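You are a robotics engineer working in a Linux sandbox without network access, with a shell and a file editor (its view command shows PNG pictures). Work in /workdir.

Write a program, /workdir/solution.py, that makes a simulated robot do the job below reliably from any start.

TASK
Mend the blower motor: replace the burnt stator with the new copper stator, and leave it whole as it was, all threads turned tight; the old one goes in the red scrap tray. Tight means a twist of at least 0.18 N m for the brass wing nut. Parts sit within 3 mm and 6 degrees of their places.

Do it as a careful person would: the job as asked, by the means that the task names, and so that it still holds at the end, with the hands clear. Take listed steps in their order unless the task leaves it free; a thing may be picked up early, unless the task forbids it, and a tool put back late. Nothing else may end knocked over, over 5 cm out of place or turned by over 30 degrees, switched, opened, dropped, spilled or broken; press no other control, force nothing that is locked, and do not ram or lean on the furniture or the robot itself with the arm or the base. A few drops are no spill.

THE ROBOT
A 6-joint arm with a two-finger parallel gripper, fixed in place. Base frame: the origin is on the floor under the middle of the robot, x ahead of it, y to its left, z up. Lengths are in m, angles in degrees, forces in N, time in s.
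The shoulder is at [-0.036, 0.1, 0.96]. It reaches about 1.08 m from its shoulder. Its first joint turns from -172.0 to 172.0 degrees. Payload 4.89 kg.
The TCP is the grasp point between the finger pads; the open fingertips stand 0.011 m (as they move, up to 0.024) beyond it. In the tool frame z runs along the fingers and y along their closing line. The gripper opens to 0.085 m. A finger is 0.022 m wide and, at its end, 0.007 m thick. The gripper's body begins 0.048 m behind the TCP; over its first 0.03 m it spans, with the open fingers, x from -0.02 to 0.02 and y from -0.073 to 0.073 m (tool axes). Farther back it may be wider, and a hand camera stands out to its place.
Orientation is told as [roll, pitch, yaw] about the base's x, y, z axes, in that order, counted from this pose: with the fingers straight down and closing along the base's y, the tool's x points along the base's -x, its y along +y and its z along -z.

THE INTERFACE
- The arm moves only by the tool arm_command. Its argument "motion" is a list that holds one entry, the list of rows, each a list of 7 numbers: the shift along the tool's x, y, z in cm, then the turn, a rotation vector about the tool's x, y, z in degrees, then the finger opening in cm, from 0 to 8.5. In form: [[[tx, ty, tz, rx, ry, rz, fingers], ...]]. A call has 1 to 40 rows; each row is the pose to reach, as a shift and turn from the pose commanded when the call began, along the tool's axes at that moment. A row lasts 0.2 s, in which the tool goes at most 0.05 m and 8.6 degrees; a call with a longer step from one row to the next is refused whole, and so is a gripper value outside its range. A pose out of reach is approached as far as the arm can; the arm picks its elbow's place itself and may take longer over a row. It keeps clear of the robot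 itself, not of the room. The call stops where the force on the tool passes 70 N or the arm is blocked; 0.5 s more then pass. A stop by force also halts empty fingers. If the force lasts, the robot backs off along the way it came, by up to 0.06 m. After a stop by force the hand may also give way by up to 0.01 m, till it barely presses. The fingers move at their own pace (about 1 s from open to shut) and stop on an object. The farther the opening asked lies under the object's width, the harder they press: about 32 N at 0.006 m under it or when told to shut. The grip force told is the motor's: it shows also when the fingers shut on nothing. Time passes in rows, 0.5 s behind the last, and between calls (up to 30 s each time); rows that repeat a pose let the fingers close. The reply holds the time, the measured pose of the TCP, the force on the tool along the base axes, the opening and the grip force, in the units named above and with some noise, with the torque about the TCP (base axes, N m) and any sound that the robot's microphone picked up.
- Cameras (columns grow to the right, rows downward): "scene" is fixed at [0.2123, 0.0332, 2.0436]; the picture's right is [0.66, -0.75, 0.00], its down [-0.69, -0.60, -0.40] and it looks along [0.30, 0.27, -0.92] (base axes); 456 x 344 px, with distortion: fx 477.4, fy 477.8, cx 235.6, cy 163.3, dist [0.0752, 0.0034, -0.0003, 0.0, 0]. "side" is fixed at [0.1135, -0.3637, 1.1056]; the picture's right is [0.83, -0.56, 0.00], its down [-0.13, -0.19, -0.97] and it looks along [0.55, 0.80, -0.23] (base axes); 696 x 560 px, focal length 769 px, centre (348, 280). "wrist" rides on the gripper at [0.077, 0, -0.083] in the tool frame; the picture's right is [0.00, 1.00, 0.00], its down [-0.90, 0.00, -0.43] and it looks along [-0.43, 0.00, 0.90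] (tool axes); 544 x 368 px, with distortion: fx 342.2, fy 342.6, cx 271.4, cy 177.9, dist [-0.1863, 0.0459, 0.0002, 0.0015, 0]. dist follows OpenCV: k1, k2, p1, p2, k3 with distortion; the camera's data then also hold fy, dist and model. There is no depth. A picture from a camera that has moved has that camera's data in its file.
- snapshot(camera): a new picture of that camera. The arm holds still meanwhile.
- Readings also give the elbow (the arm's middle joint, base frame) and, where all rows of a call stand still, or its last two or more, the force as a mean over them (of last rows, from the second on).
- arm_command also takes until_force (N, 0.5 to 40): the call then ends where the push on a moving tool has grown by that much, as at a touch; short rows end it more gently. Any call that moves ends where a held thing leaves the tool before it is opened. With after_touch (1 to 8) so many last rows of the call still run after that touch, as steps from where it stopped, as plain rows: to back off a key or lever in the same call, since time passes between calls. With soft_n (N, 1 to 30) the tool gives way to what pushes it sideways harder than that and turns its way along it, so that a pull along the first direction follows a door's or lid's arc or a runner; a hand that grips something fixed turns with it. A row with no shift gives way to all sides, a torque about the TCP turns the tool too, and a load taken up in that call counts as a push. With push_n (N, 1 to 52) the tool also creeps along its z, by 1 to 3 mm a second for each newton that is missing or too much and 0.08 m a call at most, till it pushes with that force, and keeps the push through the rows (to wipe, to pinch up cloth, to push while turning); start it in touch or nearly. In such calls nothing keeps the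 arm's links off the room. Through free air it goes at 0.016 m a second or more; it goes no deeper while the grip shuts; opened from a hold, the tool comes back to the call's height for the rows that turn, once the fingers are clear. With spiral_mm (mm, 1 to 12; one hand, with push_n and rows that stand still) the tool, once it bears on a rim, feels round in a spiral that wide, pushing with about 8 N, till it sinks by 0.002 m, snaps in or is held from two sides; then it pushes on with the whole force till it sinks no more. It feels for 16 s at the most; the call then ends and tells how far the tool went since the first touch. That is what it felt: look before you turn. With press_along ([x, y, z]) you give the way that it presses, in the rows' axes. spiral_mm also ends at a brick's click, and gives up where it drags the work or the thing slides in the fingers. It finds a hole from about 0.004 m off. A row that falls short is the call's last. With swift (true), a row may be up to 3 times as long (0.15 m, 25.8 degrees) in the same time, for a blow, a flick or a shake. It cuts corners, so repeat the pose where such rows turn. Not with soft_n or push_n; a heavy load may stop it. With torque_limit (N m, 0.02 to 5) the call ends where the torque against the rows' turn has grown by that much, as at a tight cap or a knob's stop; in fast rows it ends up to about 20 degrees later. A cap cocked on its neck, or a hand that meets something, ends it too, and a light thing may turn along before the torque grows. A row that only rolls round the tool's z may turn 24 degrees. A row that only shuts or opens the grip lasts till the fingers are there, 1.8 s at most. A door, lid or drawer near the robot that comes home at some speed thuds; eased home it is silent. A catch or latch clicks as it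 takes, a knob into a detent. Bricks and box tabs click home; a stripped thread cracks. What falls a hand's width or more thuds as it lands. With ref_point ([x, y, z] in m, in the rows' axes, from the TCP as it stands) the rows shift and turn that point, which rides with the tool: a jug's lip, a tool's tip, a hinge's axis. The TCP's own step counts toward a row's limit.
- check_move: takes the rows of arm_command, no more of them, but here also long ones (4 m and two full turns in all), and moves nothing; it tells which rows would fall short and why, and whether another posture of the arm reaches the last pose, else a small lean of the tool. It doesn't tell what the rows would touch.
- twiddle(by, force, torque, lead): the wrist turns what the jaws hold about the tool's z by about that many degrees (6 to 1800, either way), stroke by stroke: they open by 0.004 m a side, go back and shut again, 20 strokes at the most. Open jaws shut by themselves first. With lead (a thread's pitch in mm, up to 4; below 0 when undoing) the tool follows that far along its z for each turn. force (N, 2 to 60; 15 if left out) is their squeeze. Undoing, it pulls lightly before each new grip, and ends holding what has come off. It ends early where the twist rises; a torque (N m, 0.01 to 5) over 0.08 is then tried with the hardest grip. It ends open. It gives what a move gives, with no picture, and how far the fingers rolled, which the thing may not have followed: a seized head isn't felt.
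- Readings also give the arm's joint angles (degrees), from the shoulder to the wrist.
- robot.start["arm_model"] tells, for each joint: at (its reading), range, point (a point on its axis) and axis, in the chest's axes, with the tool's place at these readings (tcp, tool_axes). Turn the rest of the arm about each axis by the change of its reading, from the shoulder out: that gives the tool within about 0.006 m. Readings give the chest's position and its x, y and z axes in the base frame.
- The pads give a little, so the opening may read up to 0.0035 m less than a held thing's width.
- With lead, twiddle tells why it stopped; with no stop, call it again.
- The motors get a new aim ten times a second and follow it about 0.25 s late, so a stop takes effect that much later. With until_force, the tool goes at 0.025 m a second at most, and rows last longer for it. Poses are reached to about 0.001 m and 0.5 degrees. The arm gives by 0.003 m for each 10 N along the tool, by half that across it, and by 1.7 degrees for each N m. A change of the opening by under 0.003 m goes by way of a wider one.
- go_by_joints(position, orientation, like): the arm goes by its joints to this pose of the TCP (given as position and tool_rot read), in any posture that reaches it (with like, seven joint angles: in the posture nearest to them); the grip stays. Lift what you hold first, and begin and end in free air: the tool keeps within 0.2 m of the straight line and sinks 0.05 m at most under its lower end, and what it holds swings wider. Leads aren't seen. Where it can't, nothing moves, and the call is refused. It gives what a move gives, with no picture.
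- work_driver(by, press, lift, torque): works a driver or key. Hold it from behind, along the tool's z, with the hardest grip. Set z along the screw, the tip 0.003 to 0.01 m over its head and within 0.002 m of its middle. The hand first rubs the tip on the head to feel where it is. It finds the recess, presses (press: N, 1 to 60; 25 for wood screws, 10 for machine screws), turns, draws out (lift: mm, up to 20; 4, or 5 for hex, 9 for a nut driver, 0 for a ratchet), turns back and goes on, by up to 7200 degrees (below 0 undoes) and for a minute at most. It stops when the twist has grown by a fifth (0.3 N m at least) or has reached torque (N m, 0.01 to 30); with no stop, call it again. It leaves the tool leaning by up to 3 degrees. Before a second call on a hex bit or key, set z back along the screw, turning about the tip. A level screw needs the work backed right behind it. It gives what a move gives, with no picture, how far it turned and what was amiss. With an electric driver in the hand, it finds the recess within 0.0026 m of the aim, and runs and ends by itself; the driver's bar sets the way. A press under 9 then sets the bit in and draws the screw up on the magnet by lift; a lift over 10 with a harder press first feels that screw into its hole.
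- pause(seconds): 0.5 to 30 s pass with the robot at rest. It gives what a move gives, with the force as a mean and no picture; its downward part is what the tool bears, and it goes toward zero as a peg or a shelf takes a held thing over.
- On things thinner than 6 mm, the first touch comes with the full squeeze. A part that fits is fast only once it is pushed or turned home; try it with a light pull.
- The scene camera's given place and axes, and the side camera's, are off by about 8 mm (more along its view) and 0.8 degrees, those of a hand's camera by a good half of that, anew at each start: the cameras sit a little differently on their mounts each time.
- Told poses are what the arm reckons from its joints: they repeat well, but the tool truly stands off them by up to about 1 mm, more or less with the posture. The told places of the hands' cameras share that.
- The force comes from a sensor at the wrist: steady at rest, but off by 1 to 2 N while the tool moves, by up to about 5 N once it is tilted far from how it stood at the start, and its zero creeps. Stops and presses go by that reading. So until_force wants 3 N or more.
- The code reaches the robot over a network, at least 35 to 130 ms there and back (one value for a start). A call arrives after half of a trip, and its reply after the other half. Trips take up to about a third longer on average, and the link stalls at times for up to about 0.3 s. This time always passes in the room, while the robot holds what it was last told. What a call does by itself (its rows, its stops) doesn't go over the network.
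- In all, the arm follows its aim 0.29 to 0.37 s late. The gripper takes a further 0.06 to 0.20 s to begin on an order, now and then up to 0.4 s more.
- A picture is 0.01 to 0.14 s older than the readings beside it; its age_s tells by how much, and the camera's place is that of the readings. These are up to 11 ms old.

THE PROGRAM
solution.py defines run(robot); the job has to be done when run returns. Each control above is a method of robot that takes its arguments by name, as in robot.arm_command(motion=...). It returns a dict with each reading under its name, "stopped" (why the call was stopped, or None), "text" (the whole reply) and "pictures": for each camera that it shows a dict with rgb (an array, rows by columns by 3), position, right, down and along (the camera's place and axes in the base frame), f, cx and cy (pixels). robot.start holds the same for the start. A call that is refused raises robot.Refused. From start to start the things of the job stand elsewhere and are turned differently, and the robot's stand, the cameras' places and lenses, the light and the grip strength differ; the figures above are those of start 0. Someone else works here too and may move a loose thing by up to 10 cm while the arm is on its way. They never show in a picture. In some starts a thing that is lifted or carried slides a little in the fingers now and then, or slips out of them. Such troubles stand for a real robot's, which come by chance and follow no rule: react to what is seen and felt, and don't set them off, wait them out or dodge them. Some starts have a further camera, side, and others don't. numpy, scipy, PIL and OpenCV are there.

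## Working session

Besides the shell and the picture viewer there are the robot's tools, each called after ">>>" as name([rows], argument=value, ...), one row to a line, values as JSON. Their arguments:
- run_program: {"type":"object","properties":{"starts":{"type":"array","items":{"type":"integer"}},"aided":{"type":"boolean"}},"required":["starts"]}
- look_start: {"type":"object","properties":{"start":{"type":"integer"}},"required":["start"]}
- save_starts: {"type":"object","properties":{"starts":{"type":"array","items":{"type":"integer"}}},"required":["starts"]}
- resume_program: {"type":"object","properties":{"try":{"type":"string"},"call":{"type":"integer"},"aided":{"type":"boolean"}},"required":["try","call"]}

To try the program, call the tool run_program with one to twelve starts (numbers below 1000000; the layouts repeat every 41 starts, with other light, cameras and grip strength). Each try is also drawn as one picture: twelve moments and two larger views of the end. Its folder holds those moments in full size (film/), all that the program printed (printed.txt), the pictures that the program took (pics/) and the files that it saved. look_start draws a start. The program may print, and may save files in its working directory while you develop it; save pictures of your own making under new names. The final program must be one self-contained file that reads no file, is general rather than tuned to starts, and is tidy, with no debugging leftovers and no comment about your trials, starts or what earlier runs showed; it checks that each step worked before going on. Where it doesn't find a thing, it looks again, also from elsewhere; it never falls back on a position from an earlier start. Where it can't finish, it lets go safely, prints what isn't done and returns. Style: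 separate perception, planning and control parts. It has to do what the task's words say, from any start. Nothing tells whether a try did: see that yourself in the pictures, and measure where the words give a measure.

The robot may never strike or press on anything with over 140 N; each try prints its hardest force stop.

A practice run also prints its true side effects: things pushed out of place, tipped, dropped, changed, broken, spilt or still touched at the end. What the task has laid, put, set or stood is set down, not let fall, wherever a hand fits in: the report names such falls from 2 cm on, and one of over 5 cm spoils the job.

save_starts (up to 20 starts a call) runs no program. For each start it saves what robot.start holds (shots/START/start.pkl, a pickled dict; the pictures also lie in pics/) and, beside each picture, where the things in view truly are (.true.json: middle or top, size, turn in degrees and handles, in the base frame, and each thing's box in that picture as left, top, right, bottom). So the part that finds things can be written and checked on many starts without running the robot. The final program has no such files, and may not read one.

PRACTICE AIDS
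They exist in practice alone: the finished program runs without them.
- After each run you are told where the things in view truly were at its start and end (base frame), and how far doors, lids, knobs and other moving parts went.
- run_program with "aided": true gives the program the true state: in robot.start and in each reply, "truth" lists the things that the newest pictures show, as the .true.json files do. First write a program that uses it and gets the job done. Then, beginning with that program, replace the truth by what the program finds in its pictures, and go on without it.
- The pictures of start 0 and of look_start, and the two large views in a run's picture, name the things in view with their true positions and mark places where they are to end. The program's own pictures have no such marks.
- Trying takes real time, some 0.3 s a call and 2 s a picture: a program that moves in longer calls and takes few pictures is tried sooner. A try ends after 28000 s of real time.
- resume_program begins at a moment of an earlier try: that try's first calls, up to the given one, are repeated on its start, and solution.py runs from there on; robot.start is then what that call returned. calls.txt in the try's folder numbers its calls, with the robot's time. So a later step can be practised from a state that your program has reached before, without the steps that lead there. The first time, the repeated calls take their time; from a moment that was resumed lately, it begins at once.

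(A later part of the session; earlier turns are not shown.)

```bash
cd /workdir && cat src/p0* src/p1* 2>/dev/null
```

```text
"""Mends the blower motor: nuts and end shield off, stators swapped, shield on, nuts tight.

The file has five parts: shapes, perception, planning, control and the job.
Lengths are in metres, angles in degrees, forces in newtons.
"""
import itertools
import math
from contextlib import suppress
from dataclasses import dataclass, replace
from functools import lru_cache, partial

import cv2
import numpy as np
from scipy.optimize import least_squares
from scipy.spatial.transform import Rotation

# ======================================================================================
# Shapes: poses, solids, and the dimensions of the motor's parts and of the hand
# ======================================================================================

X, Y, Z = np.eye(3)


def unit(vectors):
    return vectors / np.maximum(np.linalg.norm(vectors, axis=-1, keepdims=True), 1e-12)


def apart(first, second):
    """The level distance between points."""
    return np.linalg.norm((first - second)[..., :2], axis=-1)


def wrap(angle, period=360.0):
    return (angle + period / 2) % period - period / 2


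def heading(vector):
    return math.degrees(math.atan2(vector[1], vector[0]))


def towards(angle):
    return np.array([math.cos(math.radians(angle)), math.sin(math.radians(angle)), 0.0])


def turn(vector):
    """The matrix of a rotation vector given in degrees."""
    return cv2.Rodrigues(np.radians(np.asarray(vector, float)))[0]


def turn_vector(matrix):
    return Rotation.from_matrix(matrix).as_rotvec(degrees=True)


def swing(start, end):
    """The rotation vector of the shortest turn from one direction to another."""
    axis = np.cross(start, end)
    return unit(axis) * math.degrees(math.atan2(np.linalg.norm(axis), start @ end))


class Pose:
    def __init__(self, p=(0, 0, 0), R=np.eye(3)):
        self.p, self.R = np.array(p, float), np.array(R, float)

    @staticmethod
    def standing(p, yaw):
        return Pose(p, turn(yaw * Z))

    def __matmul__(self, other):
        if isinstance(other, Pose):
            return Pose(self @ other.p, self.R @ other.R)
        return np.asarray(other) @ self.R.T + self.p

    def local(self, points):
        return (points - self.p) @ self.R

    def shifted(self, shift):
        return Pose(self.p + shift, self.R)

    def raised(self, height):
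        return self.shifted(height * Z)

    def backed(self, distance):
        return self.shifted(-distance * self.axis)

    def turned(self, vector):
        return Pose(self.p, turn(vector) @ self.R)

    @property
    def inverse(self):
        return Pose(-self.p @ self.R, self.R.T)

    @property
    def axis(self):
        return self.R[:, 2]

    @property
    def tilt(self):
        return math.degrees(math.acos(np.clip(self.R[2, 2], -1, 1)))

    @property
    def yaw(self):
        return heading(self.R[:, 0])


def circle(radius, z, centre=(0, 0), step=0.002):
    """Points on a level circle, with their tangents."""
    angles = np.linspace(0, 2 * np.pi, int(np.clip(2 * np.pi * radius / step, 12, 72)), False)
    cos, sin, zero = np.cos(angles), np.sin(angles), 0 * angles
    return np.c_[centre[0] + radius * cos, centre[1] + radius * sin, zero + z, -sin, cos, zero]


def segment(start, end, step=0.0015):
    """Points along a line, with their tangents."""
    count = int(np.clip(np.linalg.norm(end - start) / step, 2, 16))
    points = start + np.outer((np.arange(count) + 0.5) / count, end - start)
    return np.c_[points, np.tile(unit(end - start), (count, 1))]


class Drum:
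    """An upright cylinder, hollow if it has a bore; with bevelled ends it looks shorter."""

    def __init__(self, radius, low, high, bore=0.0, centre=(0, 0), bevel=0.0):
        self.radius, self.low, self.high, self.bore = radius, low, high, bore
        self.centre = np.array(centre, float)
        self.rims = low + bevel, high - bevel
        self.edges = np.vstack([circle(r, z, centre) for r in (radius, bore) if r for z in self.rims])
        self.corners = np.vstack([circle(radius - bevel, z, centre) for z in (low, high)])[:, :3]

    def distance(self, points):
        r = np.hypot(points[..., 0] - self.centre[0], points[..., 1] - self.centre[1])
        side = np.maximum(r - self.radius, self.bore - r) if self.bore else r - self.radius
        return np.maximum(side, np.maximum(self.low - points[..., 2], points[..., 2] - self.high))

    def hit(self, eye, rays):
        """How far each ray goes before it meets the solid."""
        offset = eye[:2] - self.centre
        a = rays[:, 0] ** 2 + rays[:, 1] ** 2 + 1e-12
        b = rays[:, :2] @ offset / a

        def within(radius):
            square = b * b - (offset @ offset - radius ** 2) / a
            half = np.where(square > 0, np.sqrt(abs(square)), -1.0)
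            return -b - half, -b + half

        low, high = ((z - eye[2]) / (rays[:, 2] + 1e-12) for z in self.rims)
        enter, leave = within(self.radius)
        enter = np.maximum(enter, np.minimum(low, high))
        leave = np.minimum(leave, np.maximum(low, high))
        if self.bore:
            into, out = within(self.bore)
            enter = np.where((into < enter) & (enter < out), out, enter)
        return np.where((0 < enter) & (enter < leave), enter, np.inf)

    def outline(self, eye):
        offset = eye[:2] - self.centre
        if np.linalg.norm(offset) <= self.radius:
            return self.edges
        spread = math.degrees(math.acos(self.radius / np.linalg.norm(offset)))
        feet = [np.r_[self.centre, 0] + self.radius * towards(heading(offset) + side * spread)
                for side in (-1, 1)]
        return np.vstack([self.edges] + [segment(*(foot + z * Z for z in self.rims)) for foot in feet])


class Slab:
    """A convex polygon in the plane of two axes, extruded along the third."""

    def __init__(self, polygon, first, second, low, high):
        normal = np.abs(np.cross(first, second))
        base = np.array(polygon) @ np.array([first, second])
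        following = np.roll(base, -1, axis=0)
        self.corners = np.vstack([base + low * normal, base + high * normal])
        outward = unit(np.cross(following - base, normal))
        outward *= np.sign(np.sum(outward * (base - base.mean(axis=0)), axis=1))[:, None]
        self.normals = np.vstack([outward, -normal, normal])
        self.offsets = np.r_[np.sum(outward * base, axis=1), -low, high]
        self.edges = np.vstack(
            [segment(a + level * normal, b + level * normal)
             for a, b in zip(base, following) for level in (low, high)]
            + [segment(a + low * normal, a + high * normal) for a in base])

    def distance(self, points):
        return (points @ self.normals.T - self.offsets).max(axis=-1)

    def hit(self, eye, rays):
        slopes = self.normals @ rays.T + 1e-12
        lengths = (self.offsets - self.normals @ eye)[:, None] / slopes
        enter = np.where(slopes < 0, lengths, -np.inf).max(axis=0)
        leave = np.where(slopes > 0, lengths, np.inf).min(axis=0)
        return np.where((0 < enter) & (enter < leave), enter, np.inf)

    def outline(self, eye):
        return self.edges


def box(xs, ys, zs):
    return Slab([(xs[0], ys[0]), (xs[1], ys[0]), (xs[1], ys[1]), (xs[0], ys[1])], X, Y, *zs)


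class Shape:
    """Solids in one frame; if it has marks, these are the lines it is recognised by."""

    def __init__(self, solids, marks=()):
        self.solids, self.marks = list(solids), list(marks)
        self.corners = np.vstack([solid.corners for solid in self.solids])
        self.middle = (self.corners.min(axis=0) + self.corners.max(axis=0)) / 2
        self.radius = np.linalg.norm(self.corners - self.middle, axis=1).max()

    def distance(self, points):
        return np.min([solid.distance(points) for solid in self.solids], axis=0)

    def outline(self, eye):
        return np.vstack(self.marks or [solid.outline(eye) for solid in self.solids])


@dataclass
class Body:
    """A shape at a pose."""
    shape: Shape
    pose: Pose

    @property
    def middle(self):
        return self.pose @ self.shape.middle

    @property
    def bottom(self):
        return (self.pose @ self.shape.corners)[:, 2].min()

    @property
    def top(self):
        return (self.pose @ self.shape.corners)[:, 2].max()

    def distance(self, points):
        return self.shape.distance(self.pose.local(points))

    def moved(self, shift, vector):
        """Its pose after a shift and a turn about its middle."""
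        pose = self.pose.turned(vector)
        return pose.shifted(self.middle + shift - pose @ self.shape.middle)

    def hits(self, eye, rays):
        """How far each ray goes before it meets each of the solids."""
        eye, rays = self.pose.local(eye), rays @ self.pose.R
        return np.array([solid.hit(eye, rays) for solid in self.shape.solids])


# The motor's frame has its origin on the bench under the shaft, and x along the two studs.
PLATE_TOP = 0.008
HOUSING_TOP = 0.0595
STATOR_SEAT = 0.043
SHIELD_SEAT = 0.067
NUT_SEAT = 0.094
STUD_TOP = 0.106
SHAFT_TOP = 0.134
STUD_SPACING = 0.047
THREAD_LENGTH = 0.0048
THREAD_PITCH = 0.0008
SIDES = (1, -1)

# The frame of a loose part has its origin in the middle of its underside.
NUT_HUB = 0.009
NUT_HEIGHT = 0.017
WING_SPAN = 0.030
WING_THICKNESS = 0.0032
SHIELD_WIDTH = 0.0804
SHIELD_FACE = 0.027
SHIELD_HEIGHT = 0.039
BOSS_WIDTH = 0.022
VENT_RADIUS = 0.004
VENTS = np.array([0.025 * towards(22.5 + 45 * k) + SHIELD_FACE * Z for k in range(8)])
CORE_TOP = 0.030
CORE_WIDTH = 0.073
COIL_WIDTH = 0.062
STATOR_HEIGHT = 0.038
TRAY_HALF = 0.0625
TRAY_FLOOR = 0.004
TRAY_RIM = 0.028

WING = [(0.005, 0.001), (0.0128, 0.0048), (0.015, 0.015), (0.0105, 0.017), (0.005, 0.008)]
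NUT = Shape([Drum(0.0065, 0, NUT_HUB, bore=0.0027)]
            + [Slab(WING, side * X, Z, -WING_THICKNESS / 2, WING_THICKNESS / 2) for side in SIDES])
SHIELD = Shape([Drum(0.0402, 0, SHIELD_FACE), Drum(BOSS_WIDTH / 2, SHIELD_FACE, SHIELD_HEIGHT),
                box((-0.057, 0.057), (-0.008, 0.008), (0.021, SHIELD_FACE))],
               [circle(VENT_RADIUS, SHIELD_FACE, vent, 0.001) for vent in VENTS]
               + [circle(0.0402, SHIELD_FACE), circle(BOSS_WIDTH / 2, SHIELD_HEIGHT)]
               + [circle(0.003, SHIELD_FACE, (side * STUD_SPACING, 0)) for side in SIDES])
STATOR = Shape([Drum(CORE_WIDTH / 2, STATOR_HEIGHT - CORE_TOP, CORE_TOP, bore=0.022, bevel=0.001),
                Drum(COIL_WIDTH / 2, 0, STATOR_HEIGHT, bore=0.024, bevel=0.0035)])
TRAY = Shape([box((-TRAY_HALF, TRAY_HALF), (-TRAY_HALF, TRAY_HALF), (0, TRAY_FLOOR))]
             + [Slab([(0.06, -TRAY_HALF), (TRAY_HALF, -TRAY_HALF), (TRAY_HALF, TRAY_HALF),
                      (0.06, TRAY_HALF)], side * a, b, 0, TRAY_RIM)
                for side in SIDES for a, b in ((X, Y), (Y, X))])
SCREWS = np.array([(0.07 * a, 0.05 * b, 0.0092) for a in SIDES for b in SIDES])
BASE = Shape([box((-0.0795, 0.0795), (-0.0595, 0.0595), (0, PLATE_TOP)),
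              Drum(0.044, PLATE_TOP, 0.028), Drum(0.0402, 0.028, HOUSING_TOP),
              Drum(0.0215, HOUSING_TOP, 0.072), Drum(0.0075, 0.072, 0.083),
              Drum(0.004, 0.072, SHAFT_TOP), box((-0.055, 0.055), (-0.008, 0.008), (0.032, 0.042))]
             + [Drum(0.0025, 0.042, STUD_TOP, centre=(side * STUD_SPACING, 0)) for side in SIDES],
             [circle(0.0042, screw[2], screw, 0.001) for screw in SCREWS])
CLOSED_MOTOR = Shape(
    BASE.solids + [Drum(0.0402, HOUSING_TOP, NUT_SEAT), Drum(0.0115, NUT_SEAT, 0.1065)]
    + [box((side * 0.032, side * 0.062), (-0.008, 0.008), (0.088, 0.111)) for side in SIDES],
    BASE.marks + [circle(VENT_RADIUS, NUT_SEAT, vent, 0.001) for vent in VENTS]
    + [circle(0.0402, NUT_SEAT)])


@dataclass(frozen=True)
class Kind:
    """How a loose thing looks, and how it may lie: tilted, and spun about its own axis."""
    shape: Shape
    tone: str
    tinted: tuple
    period: float
    tilts: tuple = ()
    spins: tuple = (0,)


WING_NUT = Kind(NUT, "brass", (0, 1, 2), 180, (30, 60, 90, 121, 150), (0, 90))
END_SHIELD = Kind(SHIELD, "steel", (0, 1, 2), 180, (20, 45, 70, 90, 120, 145, 165), (0, 45, 90, 135))
NEW_STATOR = Kind(STATOR, "copper", (1,), 0, (12, 25, 45, 70, 90))
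OLD_STATOR = Kind(STATOR, "burnt", (0, 1), 0, (12, 25, 45, 70, 90))
SCRAP_TRAY = Kind(TRAY, "red", (0, 1, 2, 3, 4), 90)
NUTS = {"right nut": 1, "left nut": -1}
KINDS = {"right nut": WING_NUT, "left nut": WING_NUT, "end shield": END_SHIELD,
         "old stator": OLD_STATOR, "new stator": NEW_STATOR, "tray": SCRAP_TRAY}

FINGER_HALF = 0.011
PALM = 0.048
WIDEST = 0.085


def fingertip(opening):
    """How far the fingertips stand beyond the TCP: they swing forward as they close."""
    return math.sqrt(0.0575 ** 2 - (0.037 - (WIDEST - opening) / 2) ** 2) - 0.033


@lru_cache(maxsize=None)
def hand_shape(opening):
    """Fingers, linkage, body and camera, in the tool frame."""
    inner, tip = opening / 2, fingertip(opening)
    pad = [(inner, tip), (inner + 0.007, tip), (inner + 0.008, tip - 0.038), (inner, tip - 0.038)]
    back = [(inner + 0.007, tip - 0.012), (inner + 0.014, tip - 0.018),
            (inner + 0.018, tip - 0.04), (inner + 0.007, tip - 0.04)]
    link = [(inner + 0.002, tip - 0.038), (inner + 0.026, tip - 0.038),
            (0.064 + opening / 9, -0.066), (0.06, -0.095), (0.008, -0.095), (0.008, -0.075)]
    solids = [Slab(polygon, side * Y, Z, -half, half) for side in SIDES
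              for polygon, half in ((pad, FINGER_HALF), (back, FINGER_HALF), (link, 0.02))]
    return Shape(solids + [box((-0.02, 0.02), (-0.03, 0.03), (-0.08, -PALM)),
                           Drum(0.042, -0.2, -0.075),
                           box((-0.062, -0.03), (-0.02, 0.02), (-0.115, -0.075)),
                           box((0.04, 0.105), (-0.024, 0.024), (-0.12, -0.09)),
                           box((0.06, 0.1), (-0.024, 0.024), (-0.1, -0.074))])
```

```bash
cd /workdir && cat src/p2*
```

```text
# ======================================================================================
# Perception: cameras, colours, and the poses of things from their outlines
# ======================================================================================

def sample(image, pixels):
    """Bilinear lookup at an array of pixel positions."""
    grid = np.asarray(pixels, np.float32)
    if not grid.size:
        return np.zeros(grid.shape[:-1] + image.shape[2:], image.dtype)
    flat = grid.reshape(-1, grid.shape[-2], 2) if grid.ndim > 1 else grid[None, None]
    values = cv2.remap(image, flat, None, cv2.INTER_LINEAR)
    return values.reshape(grid.shape[:-1] + image.shape[2:])


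def ramp(values, zero, one):
    return np.clip((values - zero) / (one - zero), 0, 1)


OPPONENT = np.float32([[0.4, 1.0, 0.5], [0.4, -1.0, 0.5], [0.2, 0.0, -1.0]])


class Tones:
    """How well each pixel fits each material, judged against the bench's own colour."""

    def __init__(self, rgb, usable):
        logs = np.log(rgb + 6)
        red, blue, light = logs[..., 0] - logs[..., 1], logs[..., 2] - logs[..., 1], logs[..., 1]
        tan = (usable > 0) & (abs(red - 0.15) < 0.14) & (abs(blue + 0.36) < 0.18) & (light > 4)
        base = [np.median(c[tan]) if tan.sum() > 500 else usual
                for c, usual in ((red, 0.14), (blue, -0.34), (light, 5))]
        red, blue, light = red - base[0], blue - base[1], light - base[2]
        self.light = light
        self.bench = (ramp(abs(red - 0.02), 0.16, 0.08) * ramp(abs(blue + 0.03), 0.2, 0.12)
                      * ramp(light, -1.3, -0.9))
        self.plate = ramp(red, -0.21, -0.28) * ramp(blue, 0.25, 0.33) * ramp(light, 0.4, 0.1)
        self.steel = (ramp(red, -0.27, -0.21) * ramp(red, 0, -0.06) * ramp(blue, 0.08, 0.17)
                      * ramp(light, -0.9, -0.5))
        self.brass = ramp(blue, -0.12, -0.28) * ramp(red, 0.36, 0.26)
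        self.copper = ramp(red, 0.25, 0.42) * ramp(blue, 0, -0.14)
        self.red = ramp(red, 0.35, 0.55) * ramp(blue, -0.08, 0.06)
        self.burnt = (ramp(light, -0.6, -0.95) * ramp(red, -0.27, -0.19) * ramp(red, 0.22, 0.1)
                      * ramp(blue, -0.08, 0.05))


class View:
    """A picture with its camera; `mount` corrects the camera's told place and axes."""

    def __init__(self, picture, mount=np.zeros(6), hand=None):
        self.rgb = np.ascontiguousarray(picture["rgb"])
        self.focal = np.array([picture["f"], picture.get("fy", picture["f"])])
        self.centre = np.array([picture["cx"], picture["cy"]])
        self.distortion = np.array(picture.get("dist", np.zeros(5)), float)
        axes = np.array([picture["right"], picture["down"], picture["along"]]).T
        self.told = Pose(picture["position"], Rotation.from_matrix(axes).as_matrix())
        self.pose = self.mounted(mount)
        self.hand = hand
        self.open = np.ones(self.rgb.shape[:2], np.float32)
        self.open[[0, 1, -2, -1]] = self.open[:, [0, 1, -2, -1]] = 0
        if hand is not None:
            fingers = Body(Shape(hand.shape.solids[:6]), hand.pose)
            self.open *= 1 - cv2.dilate(self.silhouette(fingers), np.ones((5, 5)))
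        self.smooth = cv2.GaussianBlur(self.rgb.astype(np.float32), (0, 0), 0.7)
        self.contrast = self.smooth @ OPPONENT
        self.tones = Tones(self.smooth, self.open)

    def mounted(self, mount):
        return self.told @ Pose(mount[:3], turn(mount[3:]))

    def project(self, points, pose=None):
        local = (pose or self.pose).local(points)
        depth = np.maximum(local[..., 2], 1e-3)
        x, y = np.clip(local[..., 0] / depth, -1.4, 1.4), np.clip(local[..., 1] / depth, -1.4, 1.4)
        k1, k2, p1, p2, k3 = self.distortion
        r = x * x + y * y
        gain = 1 + r * (k1 + r * (k2 + r * k3))
        bent = np.stack([x * gain + 2 * p1 * x * y + p2 * (r + 2 * x * x),
                         y * gain + 2 * p2 * x * y + p1 * (r + 2 * y * y)], axis=-1)
        return bent * self.focal + self.centre

    def rays(self, pixels):
        bent = ((np.asarray(pixels, float) - self.centre) / self.focal).reshape(-1, 1, 2)
        flat = cv2.undistortPointsIter(bent, np.eye(3), self.distortion, None, None, (1, 12, 0))
        return unit(np.c_[flat[:, 0], np.ones(len(flat))]) @ self.pose.R.T

    def on_level(self, pixels, z):
        rays = self.rays(pixels)
        return self.pose.p + rays * ((z - self.pose.p[2]) / np.minimum(rays[:, 2], -1e-3))[:, None]

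    def scale(self, point):
        """Pixels per metre at a point."""
        return self.focal[0] / np.linalg.norm(point - self.pose.p)

    def silhouette(self, body):
        mask = np.zeros(self.rgb.shape[:2], np.uint8)
        for solid in body.shape.solids:
            pixels = self.project(body.pose @ np.vstack([solid.corners, solid.edges[:, :3]]))
            cv2.fillConvexPoly(mask, cv2.convexHull(np.int32(pixels * 8)), 1, shift=3)
        return mask


def depth(view, rays, bodies):
    """How far each ray goes before it meets one of the bodies."""
    nearest = np.full(len(rays), np.inf)
    for body in bodies:
        offset = body.middle - view.pose.p
        if len(rays) and (offset @ offset - (rays @ offset) ** 2).min() < body.shape.radius ** 2:
            nearest = np.minimum(nearest, body.hits(view.pose.p, rays).min(axis=0))
    return nearest


def visible_outline(view, body, others=()):
    """The body's edge points in sight (own frame), and the edges' normals in the picture."""
    outline = body.shape.outline(body.pose.local(view.pose.p))
    outline = outline[sample(view.open, view.project(body.pose @ outline[:, :3])) > 0.5]
    rays = body.pose @ outline[:, :3] - view.pose.p
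    outline = outline[depth(view, unit(rays), [body, *others]) > np.linalg.norm(rays, axis=1) - 5e-4]
    points = outline[:, :3]
    along = unit(view.project(body.pose @ (points + 0.0003 * outline[:, 3:]))
                 - view.project(body.pose @ points))
    return points, np.c_[-along[:, 1], along[:, 0]]


def edge_offsets(view, pixels, normals, reach):
    """For each outline pixel: how far along its normal the best edge lies, and its weight."""
    span = math.ceil(2 * reach) + 3
    steps = np.arange(-span, span + 1) / 2
    profile = sample(view.contrast, pixels[:, None] + normals[:, None] * steps[:, None])
    slope = np.linalg.norm(profile[:, 2:] - profile[:, :-2], axis=-1)
    slope /= profile[..., 0].mean(axis=1, keepdims=True) + 30
    left, middle, right = slope[:, :-2], slope[:, 1:-1], slope[:, 2:]
    steps = steps[2:-2]
    strength = middle ** 2 / (middle ** 2 + 0.05 ** 2) * ((middle >= left) & (middle > right))
    best = np.argmax(np.sqrt(middle) * strength * np.exp(-(steps / reach) ** 2), axis=1)
    pick = np.arange(len(pixels)), best
    curve = np.minimum(left[pick] - 2 * middle[pick] + right[pick], -1e-6)
    return steps[best] + np.clip((left[pick] - right[pick]) / curve / 4, -0.5, 0.5), strength[pick]


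def slack(across, up, tilt, yaw):
    """The expected errors of a pose: three shifts and three turns."""
    return np.array([across, across, up, tilt, tilt, yaw])


MOUNT_SLACK = slack(0.005, 0.008, 0.5, 0.5)


def align(views, body, errors, others=(), reach=0.003, mount=None, axes=np.eye(3)):
    """Moves a body, within its expected errors, until its outline lies on the pictures' edges.

    With `mount`, the camera's mounting is fitted too.
    Returns the pose, the share of the outline that found an edge, and the mounting.
    """
    scales = np.r_[errors, [] if mount is None else MOUNT_SLACK]
    state = np.zeros(len(scales))

    def unpack(values):
        values = values * scales
        pose = body.moved(axes @ values[:3], axes @ values[3:6])
        return pose, None if mount is None else mount + values[6:]

    def pixels_at(values, outlines):
        pose, fitted = unpack(values)
        return [view.project(pose @ points, None if fitted is None else view.mounted(fitted))
                for view, (points, _) in zip(views, outlines)]

    share = 0.0
    for stage, fraction in enumerate((1, 0.7, 0.5, 0.3, 0.2, 0.1)):
        pose, fitted = unpack(state)
        if fitted is not None:
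            for view in views:
                view.pose = view.mounted(fitted)
        if stage % 2 == 0:
            outlines = [visible_outline(view, Body(body.shape, pose), others) for view in views]
        normals = np.vstack([normal for _, normal in outlines])
        if len(normals) < 12:
            return pose, 0.0, fitted
        pixels = pixels_at(state, outlines)
        reaches = [max(1.5, fraction * reach * view.scale(pose.p)) for view in views]
        found = [edge_offsets(view, at, normal, limit)
                 for view, at, (_, normal), limit in zip(views, pixels, outlines, reaches) if len(at)]
        offsets, weights = (np.concatenate(part) for part in zip(*found))
        origin = np.vstack(pixels)
        slopes = np.array([np.sum((np.vstack(pixels_at(state + step, outlines)) - origin) * normals, 1)
                           for step in np.eye(len(state)) * 0.01]).T / 0.01
        change = np.zeros(len(state))
        for _ in range(4):
            misses = offsets - slopes @ change
            trust = 0.25 * weights / (1 + (misses / (0.4 * np.mean(reaches))) ** 2)
            change = np.linalg.solve((slopes.T * trust) @ slopes + np.eye(len(state)),
                                     (slopes.T * trust) @ offsets - state)
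        state = state + change
        share = float(np.mean(weights * (abs(offsets - slopes @ change) < 1)))
    pose, fitted = unpack(state)
    return pose, share, fitted


def level_grid(centre, half, cell):
    steps = np.arange(-half, half + cell / 2, cell)
    xs, ys = np.meshgrid(centre[0] + steps, centre[1] + steps)
    return np.stack([xs, ys, np.full_like(xs, centre[2])], axis=-1)


def ring_mean(image, inner, outer):
    """The mean over a ring round each pixel; radii in pixels."""
    r = np.hypot(*np.mgrid[-int(outer):int(outer) + 1, -int(outer):int(outer) + 1])
    kernel = ((r >= inner) & (r <= outer)).astype(np.float32)
    return cv2.filter2D(image, -1, kernel / kernel.sum(), borderType=cv2.BORDER_CONSTANT)


def peaks(score, spacing, floor, most):
    """Rows and columns of the highest local maxima."""
    size = 2 * int(spacing) + 1
    rows, columns = np.nonzero((score >= cv2.dilate(score, np.ones((size, size)))) & (score > floor))
    order = np.argsort(-score[rows, columns])[:most]
    return rows[order], columns[order]


def motor_hints(view, bench_z, cell=0.006):
    """Places where a steel drum stands on a blue plate on the bench, likeliest first."""
    grid = level_grid((0, 0, bench_z), 1.15, cell)
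    low, high = view.project(grid), view.project(grid + NUT_SEAT * Z)
    plate = ring_mean(sample(view.tones.plate * view.open, low), 0.045 / cell, 0.08 / cell)
    steel = ring_mean(sample(view.tones.steel * view.open, high), 0, 0.038 / cell)
    bench = ring_mean(sample(view.tones.bench * view.open, low), 0.1 / cell, 0.15 / cell)
    return grid[peaks(np.minimum(plate, 0.45) * steel * bench ** 2, 0.08 / cell, 0.015, 3)]


def vent_rings(view, centre, half):
    """Poses of a shield whose ring of vents is seen near a point, the fullest ring first."""
    cell = VENT_RADIUS / 5
    pixels = view.project(level_grid(centre, half, cell))
    light = sample(view.tones.light, pixels)
    darkness = ring_mean(light, 6.5, 8.5) - ring_mean(light, 0, 3.5)
    darkness *= ring_mean(sample(view.tones.steel * view.open, pixels), 7, 9) > 0.4
    rows, columns = peaks(darkness, 5, 0.35, 40)
    dots, rings = np.c_[columns, rows] * cell, {}
    gaps = np.linalg.norm(dots[:, None] - dots, axis=-1)
    spacing = np.linalg.norm(VENTS[1] - VENTS[0])
    for b in range(len(dots)):
        for a, c in itertools.permutations(np.nonzero(abs(gaps[b] / spacing - 1) < 0.4)[0], 2):
            first, second = dots[b] - dots[a], dots[c] - dots[b]
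            if not 22 < wrap(heading(second) - heading(first)) < 72:
                continue
            pairs = {0: a, 1: b, 2: c}
            for k in (3, 7, 4, 6, 5):
                plane = np.c_[VENTS[:, :2], np.ones(8)]
                affine = np.linalg.lstsq(plane[list(pairs)], dots[list(pairs.values())], rcond=None)[0]
                misses = np.linalg.norm(dots - plane[k] @ affine, axis=1)
                if misses.min() < 0.2 * spacing and misses.argmin() not in pairs.values():
                    pairs[k] = misses.argmin()
            if len(pairs) >= 5:
                rings[frozenset(pairs.values())] = pairs
    poses = []
    for pairs in sorted(rings.values(), key=len, reverse=True)[:4]:
        chosen = list(pairs.values())
        rays = view.rays(pixels[rows[chosen], columns[chosen]]) @ view.pose.R
        _, turns, shifts, _ = cv2.solvePnPGeneric(
            VENTS[list(pairs)] * (1, 1, 0), rays[:, :2] / rays[:, 2:], np.eye(3), None,
            flags=cv2.SOLVEPNP_IPPE)
        poses += [view.pose @ Pose(shift.ravel(), cv2.Rodrigues(vector)[0]) @ Pose(-SHIELD_FACE * Z)
                  for vector, shift in zip(turns, shifts) if np.isfinite(vector).all()]
    return poses


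def find_motor(view, hint):
    """The closed motor near a hint, with its x axis to the robot's right; None if not seen."""
    rim = np.array([(x, y, PLATE_TOP) for x in np.linspace(-0.072, 0.072, 9)
                    for y in np.linspace(-0.052, 0.052, 7)])
    best, best_share = None, 0.4
    for ring in vent_rings(view, hint + NUT_SEAT * Z, 0.15):
        origin = ring @ (SHIELD_FACE * Z) - NUT_SEAT * Z
        poses = [Pose.standing(origin, ring.yaw + 45 * k) for k in range(4)]
        blue = [sample(view.tones.plate, view.project(pose @ rim)).mean() for pose in poses]
        if ring.tilt > 15 or max(blue) < 0.25:
            continue
        body = Body(CLOSED_MOTOR, poses[np.argmax(blue)])
        pose, share, _ = align([view], body, slack(0.006, 0.01, 1, 3), reach=0.004)
        if share > best_share:
            best, best_share = pose, share
    if best is not None and best.R[:, 1] @ best.p < 0:
        best = best.turned(180 * Z)
    return best


def calibrate(sightings, height=None):
    """The motor's pose and the hand camera's mounting, from (view, motor as seen there) pairs."""
    marks = np.vstack([VENTS + SHIELD_SEAT * Z, SCREWS])
    first = Pose.standing(sightings[-1][1].p, sightings[-1][1].yaw)
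    free = np.array([1, 1, height is None])
    if height is not None:
        first.p[2] = height

    def pose_of(values):
        return first.shifted(values[6:9] * free / 100).turned(values[9] * Z)

    def misses(values):
        points = pose_of(values) @ marks
        return np.concatenate([values[:6] / 2, values[8:9] / 100] + [
            np.ravel(view.project(points, view.mounted(values[:6] * MOUNT_SLACK))
                     - view.project(seen @ marks, view.told)) for view, seen in sightings])

    values = least_squares(misses, np.zeros(10), loss="soft_l1").x
    motor, _, mount = align([view for view, _ in sightings], Body(CLOSED_MOTOR, pose_of(values)),
                            slack(0.005, 0.005 * free[2], 0, 2), reach=0.0012,
                            mount=values[:6] * MOUNT_SLACK)
    return motor, mount


def bare_bench(view):
    """Where a picture shows nothing but the bench's top."""
    light = view.tones.light
    flat = cv2.dilate(light, np.ones((3, 3))) - cv2.erode(light, np.ones((3, 3))) < 0.16
    return np.float32((view.tones.bench * view.open > 0.5) & flat)


class Patch:
    """The part of a picture round a point, sampled coarsely, for comparing with a model."""

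    def __init__(self, view, kind, point, others, margin):
        self.view, self.kind = view, kind
        scale = view.scale(point) * 1.15
        self.step = max(1.0, kind.shape.radius * scale / 20)
        self.border = math.ceil(margin * scale / self.step)
        half = math.ceil(kind.shape.radius * scale / self.step) + self.border
        offsets = np.arange(-half, half + 1) * self.step
        pixels = view.project(point) + np.stack(np.meshgrid(offsets, offsets), axis=-1)
        rays = view.rays(pixels)
        front = depth(view, rays, others).reshape(pixels.shape[:2])
        inner = slice(self.border, len(offsets) - self.border)
        self.rays = rays.reshape(*front.shape, 3)[inner, inner]
        self.seen = sample(view.open, pixels) * (front > np.linalg.norm(point - view.pose.p) - 0.004)
        self.tone = sample(getattr(view.tones, kind.tone), pixels) * self.seen
        self.unexplained = self.tone * np.isinf(front)

    def match(self, body):
        """The ray to the body's middle where its colour overlaps best, and that overlap (0 to 1)."""
        hits = body.hits(self.view.pose.p, self.rays.reshape(-1, 3))
        whole = np.isfinite(hits.min(axis=0))
        tinted = whole & np.isin(hits.argmin(axis=0), self.kind.tinted)
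        whole, model = (np.float32(mask).reshape(self.rays.shape[:2]) for mask in (whole, tinted))
        beside = cv2.dilate(whole, np.ones((9, 9))) - model
        shared, area, excess = (
            cv2.matchTemplate(np.float32(image), mask, cv2.TM_CCORR)
            for image, mask in ((self.tone, model), (self.seen, model), (self.unexplained, beside)))
        overlap = shared / (np.maximum(area, 0.5 * model.sum()) + excess + 1)
        row, column = np.unravel_index(overlap.argmax(), overlap.shape)
        pixel = self.view.project(body.middle) + (np.array([column, row]) - self.border) * self.step
        return self.view.rays(pixel)[0], float(overlap.max())


@dataclass
class Sighting:
    """A fitted pose, with the shares of the thing's colour and outline that were found there."""
    pose: Pose
    overlap: float
    edges: float

    @property
    def score(self):
        return self.overlap + self.edges + 0.08 * (self.pose.tilt < 0.1)

    @property
    def plausible(self):
        return self.overlap > 0.35 and self.overlap + self.edges > 0.85


def judge(views, kind, pose, others, errors, reach=0.002, axes=np.eye(3)):
    """Fits a pose to the pictures' edges and tells how well it agrees."""
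    pose, edges, _ = align(views, Body(kind.shape, pose), errors, others, reach, axes=axes)
    body = Body(kind.shape, pose)
    overlaps = [Patch(view, kind, body.middle, others, 0).match(body)[1] for view in views]
    return Sighting(pose, float(np.mean(overlaps)), edges)


def has_moved(view, kind, body, others):
    """Whether a picture shows a thing's colour elsewhere than expected, or not at all."""
    radius = kind.shape.radius
    ray, overlap = Patch(view, kind, body.middle, others, 0.6 * radius).match(body)
    miss = np.linalg.norm(np.cross(ray, body.middle - view.pose.p))
    return overlap < 0.3 or miss > 0.002 + 0.1 * radius


def crossing(views, rays, height):
    """The point nearest to a ray from each view (for one view: at a height), and the worst miss."""
    across = [np.eye(3) - np.outer(ray, ray) for ray in rays]
    pull = 1e-4 * np.outer(Z, Z)
    point = np.linalg.solve(sum(across) + pull,
                            sum(a @ view.pose.p for a, view in zip(across, views)) + height * pull @ Z)
    return point, max(np.linalg.norm(a @ (point - view.pose.p)) for a, view in zip(across, views))


def rough_poses(views, kind, point, others):
    """For each way that a thing may lie near a point: how well its colour matches, and its pose."""
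    shape = kind.shape
    patches = [Patch(view, kind, point, others, 0.6 * shape.radius) for view in views]

    def matched(R):
        body = Body(shape, Pose(point - R @ shape.middle, R))
        rays, overlaps = zip(*(patch.match(body) for patch in patches))
        middle, miss = crossing(views, rays, 2 * point[2] - body.bottom - shape.middle[2])
        return np.mean(overlaps) - miss / shape.radius, body.pose.shifted(middle - point)

    for tilt, spin in [(0, 0), *itertools.product(kind.tilts, kind.spins)]:
        attitude = turn(tilt * X) @ turn(spin * Z)
        yaws = np.arange(0, 360 if tilt else kind.period or 1, 15)
        yield max((matched(turn(yaw * Z) @ attitude) for yaw in yaws), key=lambda match: match[0])


def fine_pose(views, kind, pose, others, level):
    """Fits a rough pose; one that is nearly upright is made so, and stood on the bench if near it."""
    radius = kind.shape.radius
    reach, yaw = min(0.12 * radius, 0.005), 8 * bool(kind.period)
    tilt = 6 if kind.tilts and (pose.tilt > 1 or len(views) > 1) else 0
    errors = slack(0.002, 0.001 * len(views), tilt, yaw or tilt)
    seen = judge(views, kind, pose, others, errors, reach)
    if radius * math.radians(seen.pose.tilt) > 0.0022:
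        return seen
    body = Body(kind.shape, seen.pose)
    pose = body.moved(0 * Z, swing(seen.pose.axis, Z))
    on_bench = abs(pose.p[2] - level) < 0.002
    return judge(views, kind, pose.raised((level - pose.p[2]) * on_bench), others,
                 slack(0.001, 0 if on_bench else 0.001, 0, yaw), reach / 2)


def identify(views, kind, point, others, level):
    """The likeliest pose of a thing whose middle lies near a point."""
    upright, *tilted = rough_poses(views, kind, point, others)
    tilted.sort(key=lambda match: -match[0])
    return max((fine_pose(views, kind, pose, others, level)
                for _, pose in [upright, *tilted[:2 * len(views)]]), key=lambda seen: seen.score)


def colour_hints(view, kind, bench, others, most=3):
    """Pixels where a patch of the kind's colour lies over the bench."""
    level = bench.level + kind.shape.middle[2]
    cell = kind.shape.radius / 6
    grid = level_grid(np.r_[view.on_level(view.centre, level)[0, :2], level], 0.42, cell)
    pixels = view.project(grid)
    tone = sample(getattr(view.tones, kind.tone) * view.open, pixels) * bench.covers(grid)
    rays = unit(grid[tone > 0.1] - view.pose.p)
    twins = [body for body in others if body.shape is kind.shape]
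    tone[tone > 0.1] *= np.isinf(depth(view, rays, twins))
    return pixels[peaks(ring_mean(tone, 0, 5), 5, 0.05, most)]


def find(view, kind, bench, others):
    """The sightings of a kind of thing anywhere in a picture, the best first."""
    sightings = []
    for pixel in colour_hints(view, kind, bench, others):
        points = [view.on_level(pixel, support + kind.shape.middle[2])[0]
                  for support in bench.supports(view, pixel, others)]
        sightings.append(max((identify([view], kind, point, others, bench.level) for point in points),
                             key=lambda seen: seen.score))
    return sorted((seen for seen in sightings if seen.overlap > 0.25), key=lambda seen: -seen.score)


def coil_phase(views, pose):
    """By how much a stator's eight coils are turned against its pose."""
    rim = circle(COIL_WIDTH / 2, STATOR.solids[1].rims[1])[:, :3]
    copper = np.mean([sample(view.tones.copper, view.project(pose @ rim)) for view in views], axis=0)
    wave = np.sum((copper - copper.mean()) * np.exp(8j * np.arctan2(rim[:, 1], rim[:, 0])))
    return math.degrees(np.angle(wave)) / 8
```

```bash
cd /workdir && cat src/p3*
```

```text
# ======================================================================================
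# Planning: reach, clearance, grasps, parking places and paths
# ======================================================================================

FINGERS_DOWN = np.diag([-1.0, 1.0, -1.0])
ROLL_LIMIT = 165


def hand_pose(p, yaw, lean=(0, 0, 0)):
    """Fingers down, with the camera on the side opposite to `yaw`; then leant over."""
    return Pose(p, turn(lean) @ turn(yaw * Z) @ FINGERS_DOWN)


def tips_at(point, yaw, width, lean=(0, 0, 0)):
    """The hand's pose with its fingertips, shut on a width, at a point."""
    return hand_pose(point, yaw, lean).backed(fingertip(width))


def lean_and_yaw(hand):
    lean = swing(-Z, hand.axis)
    return lean, heading(-(turn(-lean) @ hand.R)[:, 0])


def read_pose(reply):
    axes = Rotation.from_euler("xyz", reply["tool_rot"], degrees=True).as_matrix()
    return Pose(reply["position"], axes @ FINGERS_DOWN)


class Kinematics:
    """The arm's geometry, read from its model."""

    def __init__(self, start):
        model = start["arm_model"]
        point, axis = np.array(model["point"]), np.array(model["axis"])
        tcp = np.array(model["tcp"])

        def between(a, b):
            return np.linalg.norm(np.cross(point[b] - point[a], unit(axis[a])))

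        self.base = np.r_[point[0, :2], point[1, 2]] + start["chest position"]
        self.span = between(1, 3) + between(3, 4)
        self.sideways = (point[6] - point[0]) @ axis[1]
        self.wrist = between(6, 5)
        self.tool = abs((tcp - point[5]) @ axis[6])
        self.camera = read_pose(start).inverse @ View(start["pictures"]["wrist"]).pose

    def swivel(self, p):
        """The first joint's angle with the wrist over a point."""
        offset = p - self.base
        return heading(offset) - math.degrees(
            math.asin(min(1, self.sideways / max(math.hypot(*offset[:2]), 1e-6))))

    def posture(self, hand):
        """Spare reach, the last joint's angle, and the middles of the wrist's housings."""
        third = hand.p - self.tool * hand.axis
        across = towards(self.swivel(third) + 90)
        back = unit(np.cross(across, hand.axis))
        second = third + self.wrist * back
        first = second - self.sideways * across
        roll = math.degrees(math.atan2(np.cross(back, hand.R[:, 0]) @ hand.axis, back @ hand.R[:, 0]))
        return self.span - np.linalg.norm(first - self.base), roll, np.array([first, second, third])

    def reaches(self, hand, spare=0.002):
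        left, roll, _ = self.posture(hand)
        return spare <= left < 0.5 and abs(roll) <= ROLL_LIMIT

    def outward(self, p):
        return unit((p - self.base) * (1, 1, 0))

    def within_reach(self, hand, spare=0.004):
        """The pose, drawn in towards the robot as far as its reach demands."""
        for _ in range(4):
            lack = spare - self.posture(hand)[0]
            if lack > 0:
                hand = hand.shifted(-1.05 * lack * self.outward(hand.p))
        return hand

    def viewpoint(self, target, distance, yaw=0.0, pitch=0.0):
        """A pose that has the hand camera look at a point; `yaw` counts from the way out to it."""
        yaw += heading(self.outward(target))
        hand = hand_pose((0, 0, 0), yaw, pitch * towards(yaw + 90))
        return self.within_reach(hand.shifted(target - hand @ self.camera @ (distance * Z)))

    def lean_to_reach(self, hand):
        """The least outward lean of the fingers that brings a pose within reach."""
        lack = max(0.0, 0.001 - self.posture(hand)[0])
        return np.cross(self.outward(hand.p), Z) * math.degrees(lack / (self.tool + 0.03))

    def path(self, start, goal, pace, turn_pace=8.0):
        """Rows from one pose to another, eased at both ends; the wrist keeps off its stop."""
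        (lean_a, yaw_a), (lean_b, yaw_b) = lean_and_yaw(start), lean_and_yaw(goal)
        swivel_a, swivel_b = (self.swivel(pose.p - self.tool * pose.axis) for pose in (start, goal))
        roll = wrap(swivel_b - swivel_a) + wrap(yaw_b - swivel_b) - wrap(yaw_a - swivel_a)
        length = max(np.linalg.norm(goal.p - start.p) / pace,
                     (abs(roll) + np.linalg.norm(lean_b - lean_a)) / turn_pace)
        count = math.ceil(length + 1.2) if length > 0.7 else 1
        speeds = np.minimum(1, 0.4 * np.minimum(np.arange(count) + 1, np.arange(count, 0, -1)))
        while speeds.sum() < length:
            speeds = np.insert(speeds, len(speeds) // 2, 1)
        return [hand_pose(start.p + s * (goal.p - start.p), yaw_a + s * roll,
                          lean_a + s * (lean_b - lean_a)) for s in np.cumsum(speeds) / speeds.sum()]


@lru_cache(maxsize=None)
def skin(shape):
    """Points on a shape's edges, a few millimetres apart."""
    points = np.vstack([np.vstack([solid.corners, solid.edges[:, :3]]) for solid in shape.solids])
    return points[np.unique(np.round(points / 0.004), axis=0, return_index=True)[1]]


def gap(first, second, enough=0.03):
    """The least distance between two bodies, if it is under `enough`."""
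    least = enough
    for a, b in ((first, second), (second, first)):
        points = a.pose @ skin(a.shape)
        points = points[np.linalg.norm(points - b.middle, axis=1) < b.shape.radius + enough]
        if len(points):
            least = min(least, b.distance(points).min())
    return least


@dataclass
class Grasp:
    """The hand's pose in a part's frame, the width it holds and its opening before."""
    hand: Pose
    width: float
    opening: float
    awkwardness: float = 0.0


def lean_limit(hand):
    """How far the fingers may lean near the bench: less if that brings the camera down."""
    return 40 if hand.R[2, 0] < 0 else 55


def grasps_from_above(height, width, opening, step):
    return [Grasp(tips_at(height * Z, yaw, width), width, opening) for yaw in range(0, 360, step)]


def grasps_round(height, width, opening, yaws, depths, offsets=(0,), most=180):
    """Grasps from all round level lines through a part's axis.

    The fingertips pass the line by one of the depths, the first being best. A grasp is
    awkward as far as the hand cannot lean enough to stand the part upright with it.
    """
    grasps = []
    for yaw, lean, (rank, passed), offset in itertools.product(
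            yaws, range(-most, most + 1, 15), enumerate(depths), offsets):
        hand = (hand_pose(height * Z, yaw, lean * towards(yaw + 90))
                @ Pose((offset, 0, passed - fingertip(width))))
        short = max(0, abs(lean) - lean_limit(hand))
        grasps.append(Grasp(hand, width, opening, 2 + short / 8 + 0.4 * (rank + bool(offset))))
    return grasps


WING_GRASPS = grasps_from_above(NUT_HUB + 0.001, WING_THICKNESS, 0.02, 180)
BOSS_GRASPS = grasps_from_above(SHIELD_FACE + 0.002, BOSS_WIDTH, 0.045, 15)
CORE_GRASPS = grasps_from_above(CORE_TOP - 0.0065, CORE_WIDTH, WIDEST, 15)
COIL_GRASPS = grasps_from_above(CORE_TOP + 0.002, COIL_WIDTH, 0.078, 15)
STATOR_GRASPS = (grasps_round(STATOR_HEIGHT / 2, CORE_WIDTH, WIDEST, range(0, 360, 15), (0.008,), most=135)
                 + [replace(grasp, awkwardness=3) for grasp in COIL_GRASPS])

# A part can be put in its place with a fitting grasp; a moving grasp only gets it to a better spot.
FITTING_GRASPS = {WING_NUT: WING_GRASPS, END_SHIELD: BOSS_GRASPS, NEW_STATOR: CORE_GRASPS,
                  OLD_STATOR: CORE_GRASPS + COIL_GRASPS}
MOVING_GRASPS = {
    WING_NUT: grasps_round(0.012, WING_SPAN - 0.0015, 0.042, (90, 270), (0.005, 0.002), (0, -0.007, 0.007))
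    + grasps_round(0.0135, WING_THICKNESS, 0.016, (0, 180), (0.002, 0, -0.002), most=45),
    END_SHIELD: grasps_round(0.035, BOSS_WIDTH, 0.04, range(0, 360, 15), (0.004, 0.001), most=45)
    + grasps_round(SHIELD_FACE / 2, SHIELD_WIDTH, WIDEST,
                   [yaw for yaw in range(0, 360, 15) if abs(wrap(yaw, 180)) <= 60], (0.008,)),
    NEW_STATOR: STATOR_GRASPS, OLD_STATOR: STATOR_GRASPS}

TRAVEL_HEIGHT = 0.046
LEAFLET = Shape([Slab([(0.148, 0), (0.32, 0), (0.32, 0.27), (0.265, 0.27)], Y, Z, -0.23, 0.23)])


class Workplace:
    """What is known of the bench and of the things on it."""

    CELL = 0.005

    def __init__(self, kinematics, motor):
        self.kinematics, self.motor = kinematics, motor
        self.bodies = {"base": Body(BASE, motor), "leaflet": Body(LEAFLET, motor)}
        self.grid = level_grid(motor.p, 0.45, self.CELL)
        self.bare = np.zeros(self.grid.shape[:2], bool)
        self.seated, self.last_seen = set(), {}
        for name in (*NUTS, "end shield", "old stator"):
            self.note_seated(name)

    @property
    def level(self):
        return self.motor.p[2]

    def seat(self, name):
        """A part's place on the motor."""
        if name in NUTS:
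            return self.motor @ Pose((NUTS[name] * STUD_SPACING, 0, NUT_SEAT))
        return self.motor.raised(SHIELD_SEAT if name == "end shield" else STATOR_SEAT)

    def note(self, name, pose):
        """Notes a thing's pose; of two that look alike, the one nearer to what it was before."""
        before = self.last_seen.get(name)
        if before and KINDS[name].period and before.pose.R[:, 0] @ pose.R[:, 0] < 0:
            pose = pose @ Pose.standing((0, 0, 0), 180)
        self.bodies[name] = self.last_seen[name] = Body(KINDS[name].shape, pose)

    def note_seated(self, name):
        self.note(name, self.seat(name))
        self.seated.add(name)

    def note_motor(self, motor):
        self.motor = motor
        self.bodies["base"] = Body(BASE, motor)
        for name in list(self.seated):
            self.note_seated(name)

    def forget(self, name):
        self.bodies.pop(name, None)
        self.seated.discard(name)

    def stands_on_bench(self, name):
        body = self.bodies[name]
        return body.pose.tilt < 0.1 and abs(body.bottom - self.level) < 0.002

    def is_on_stud(self, name):
        pose, seat = self.bodies[name].pose, self.seat(name)
        return pose.tilt < 10 and apart(pose.p, seat.p) < 0.003 and abs(pose.p[2] - seat.p[2]) < 0.008

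    def is_in_tray(self, name):
        body = self.bodies[name]
        local = self.bodies["tray"].pose.local(body.pose @ body.shape.corners)
        return abs(local[:, :2]).max() < TRAY_HALF and local[:, 2].min() < TRAY_FLOOR + 0.004

    def is_over_shaft(self, body):
        return apart(body.middle, self.motor.p) < 0.03 and body.bottom > self.level + 0.03

    def note_bare_bench(self, view):
        self.bare |= sample(bare_bench(view), view.project(self.grid)) > 0.5

    def covers(self, points):
        """Whether points lie over the bench in front of the leaflet."""
        local = self.motor.local(points)
        return (abs(local[..., 0]) < 0.42) & (local[..., 1] > -0.2) & (local[..., 1] < 0.17)

    def supports(self, view, pixel, others):
        """The heights at which a thing seen at a pixel may rest."""
        rays = view.rays(pixel)
        hit = view.pose.p[2] + rays[0, 2] * depth(view, rays, others)[0]
        return [self.level, hit] if 0.002 < hit - self.level < SHAFT_TOP else [self.level]

    def others(self, *names):
        return [body for name, body in self.bodies.items() if name not in names]

    def clearance(self, hand, opening, without=(), load=None):
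        """The least gap from the hand and its load to other things; below 0 on a collision."""
        body = Body(hand_shape(round(opening, 3)), hand)
        housings = self.kinematics.posture(hand)[2]
        floor = min((hand @ body.shape.corners)[:, 2].min(), housings[:, 2].min() - 0.08)
        if floor < self.level + 0.001:
            return floor - self.level - 0.001
        movers = [body] + ([Body(load.shape, hand @ load.pose)] if load else [])
        return min(min(other.distance(housings).min() - 0.07, *(gap(m, other) for m in movers))
                   for other in self.others(*without))

    def clear_way(self, start, goal, opening, without=(), load=None, margin=0.005):
        rows = self.kinematics.path(start, goal, 0.012, 12)
        return all(self.kinematics.reaches(row, -0.001) and
                   self.clearance(row, opening, without, load) >= margin for row in rows)

    def route(self, start, goal, opening, without=(), load=None):
        """The lowest clear way found from one pose to another, as a list of poses, or None."""
        line = [start] + self.kinematics.path(start, goal, 0.005, 2)
        margin = min(0.008, *(self.clearance(end, opening, without, load) - 0.001
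                              for end in (start, goal)))
        ways = [[]]
        for lift in (0, 0.02, 0.045, 0.075, 0.11, 0.15):
            height = max(start.p[2], goal.p[2]) + lift
            for shares in ([0.5], [0.25], [0.75], [0], [1], [0, 0.6], [0.4, 1], [0, 1]):
                stops = [line[round(share * (len(line) - 1))] for share in shares]
                ways.append([self.kinematics.within_reach(stop.raised(height - stop.p[2]), 0.001)
                             for stop in stops])
        for way in ways:
            poses = [start, *way, goal]
            if all(self.clear_way(a, b, opening, without, load, margin)
                   for a, b in zip(poses, poses[1:])):
                return poses[1:]
        return None

    def way_over_the_top(self, start, goal):
        height = max(start.p[2], goal.p[2], self.level + 0.22)
        return [self.kinematics.within_reach(end.raised(height - end.p[2]))
                for end in (start, goal)] + [goal]

    def viewpoint(self, target, distance, yaw=0.0, pitch=0.0):
        """A pose to look at a point from; farther off or turned if the hand needs the room."""
        for more in np.arange(0, 0.3, 0.03):
            for aside in (0, 30, -30, 60, -60):
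                hand = self.kinematics.viewpoint(target, distance + more, yaw + aside, pitch)
                if self.kinematics.reaches(hand) and self.clearance(hand, WIDEST) > 0.015:
                    return hand
        return self.kinematics.viewpoint(self.motor.p, 0.42)

    def close_views(self, name):
        """Two poses from which the camera sees as much as it can of a thing, from different sides."""
        body, options = self.bodies[name], []
        for yaw in (45, -45, 0, 90, -90, 135, -135):
            hand = self.viewpoint(body.middle, 0.16 + 1.2 * body.shape.radius, yaw)
            eye = (hand @ self.kinematics.camera).p
            rays = body.pose @ skin(body.shape) - eye
            blocked = np.min([other.hits(eye, unit(rays)).min(axis=0) for other in self.others(name)], 0)
            hidden = np.mean(blocked < np.linalg.norm(rays, axis=1) - 0.004)
            options.append((hidden + abs(abs(yaw) - 45) / 900, unit(body.middle - eye), hand))
        first, second = min(itertools.combinations(options, 2), key=lambda pair: (
            pair[0][0] + pair[1][0] + 3 * max(0.0, 0.5 - np.linalg.norm(pair[0][1] - pair[1][1]))))
        return first[2], second[2]

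    def search_views(self, name):
        """Targets, distances and sides to look from for a thing that is not where it was."""
        if name in self.last_seen:
            yield self.last_seen[name].middle * (1, 1, 0) + (self.level + 0.02) * Z, 0.33, 0
        for yaw in (0, 70, -70):
            for x, y in ((0, -0.02), (0.18, -0.04), (-0.16, -0.04)):
                yield self.motor @ (x, y, 0.02), 0.34, yaw

    def hover(self, hand, body):
        """The pose from which the hand comes straight in to a grasp."""
        height = max(self.level + TRAVEL_HEIGHT, body.top) + 0.008 - (hand.p + 0.012 * hand.axis)[2]
        return hand.backed(height / max(-hand.axis[2], 0.6))

    def choose_grasp(self, name, grasps):
        """The handiest grasp that the arm reaches and that leaves room round the hand, or None."""
        body, options = self.bodies[name], []
        for grasp in grasps:
            hand = body.pose @ grasp.hand
            lean = 180 - hand.tilt
            if lean < 60 and self.kinematics.reaches(hand):
                roll = abs(self.kinematics.posture(hand)[1])
                options.append((grasp.awkwardness + lean / 40 + roll / 120, grasp, hand))
        best, least = None, np.inf
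        for cost, grasp, hand in sorted(options, key=lambda option: option[0]):
            if cost >= least:
                break
            hover = self.hover(hand, body)
            if (self.kinematics.reaches(hover, 0)
                    and gap(Body(hand_shape(round(grasp.width + 0.003, 3)), hand), body) > 0.0003):
                room = min(self.clearance(end, grasp.opening, [name]) for end in (hand, hover))
                cost += 200 * max(0.0, 0.008 - room)
                if room > 0 and cost < least:
                    best, least = grasp, cost
        return best

    def open_spots(self, radius, without=()):
        """Points with bare bench all round, and how far that reaches."""
        room = cv2.distanceTransform(np.uint8(self.bare), cv2.DIST_L2, 5)[::2, ::2] * self.CELL
        spots, room = self.grid[::2, ::2][room > radius], room[room > radius]
        for body in self.others(*without):
            room = np.minimum(room, body.distance(spots + 0.006 * Z))
        return spots[room > radius], room[room > radius]

    def parking_place(self, load, opening, hand):
        """The hand's pose for standing its load as upright as it can, near by and out of the way."""
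        radius = np.linalg.norm(load.shape.corners[:, :2], axis=1).max()
        spots, room = self.open_spots(radius + 0.012)
        cost = apart(spots, hand @ load.middle) + 2 * np.maximum(0, radius + 0.045 - room)
        cost += 2 * np.maximum(0, self.motor.local(spots)[:, 1])
        for name in {"tray", "new stator"} & (self.bodies.keys() - self.seated):
            way = self.bodies[name].pose.p - self.motor.p
            share = np.clip((spots - self.motor.p) @ way / (way @ way), 0, 1)
            cost += np.maximum(0, radius + 0.07 - apart(spots, self.motor.p + np.outer(share, way)))
        lean, yaw = lean_and_yaw(load.pose.inverse)
        lean = unit(lean) * min(np.linalg.norm(lean), lean_limit(load.pose.inverse))
        down = hand_pose((0, 0, 0), yaw, lean).turned((lean_and_yaw(hand)[1] - yaw) * Z)
        part = Body(load.shape, down @ load.pose)
        lowest = min(part.bottom, Body(hand_shape(opening), down).bottom - 0.0012)
        down = down.shifted(-np.r_[part.middle[:2], lowest])
        for spot in spots[np.argsort(cost)]:
            for yaw in sorted(range(-180, 180, 30), key=abs):
                goal = Pose.standing(spot, yaw) @ down
                if (all(self.kinematics.reaches(pose, 0.004) for pose in (goal, goal.backed(0.08)))
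                        and self.kinematics.reaches(hand_pose(spot + 0.1 * Z, heading(spot)), 0.012)
                        and self.clearance(goal, opening) > 0.012):
                    return goal
        return None

    def placing(self, load, places, opening, without=()):
        """The hand's pose that puts its load at the handiest of several places, or None."""
        def cost(hand):
            room = min(0.008, self.clearance(hand, opening, without))
            return abs(self.kinematics.posture(hand)[1]) / 90 - 150 * room if room > 0 else np.inf

        hands = [place @ load.pose.inverse for place in places]
        hands = [hand for hand in hands if self.kinematics.reaches(hand) and cost(hand) < np.inf]
        return min(hands, key=cost, default=None)
```

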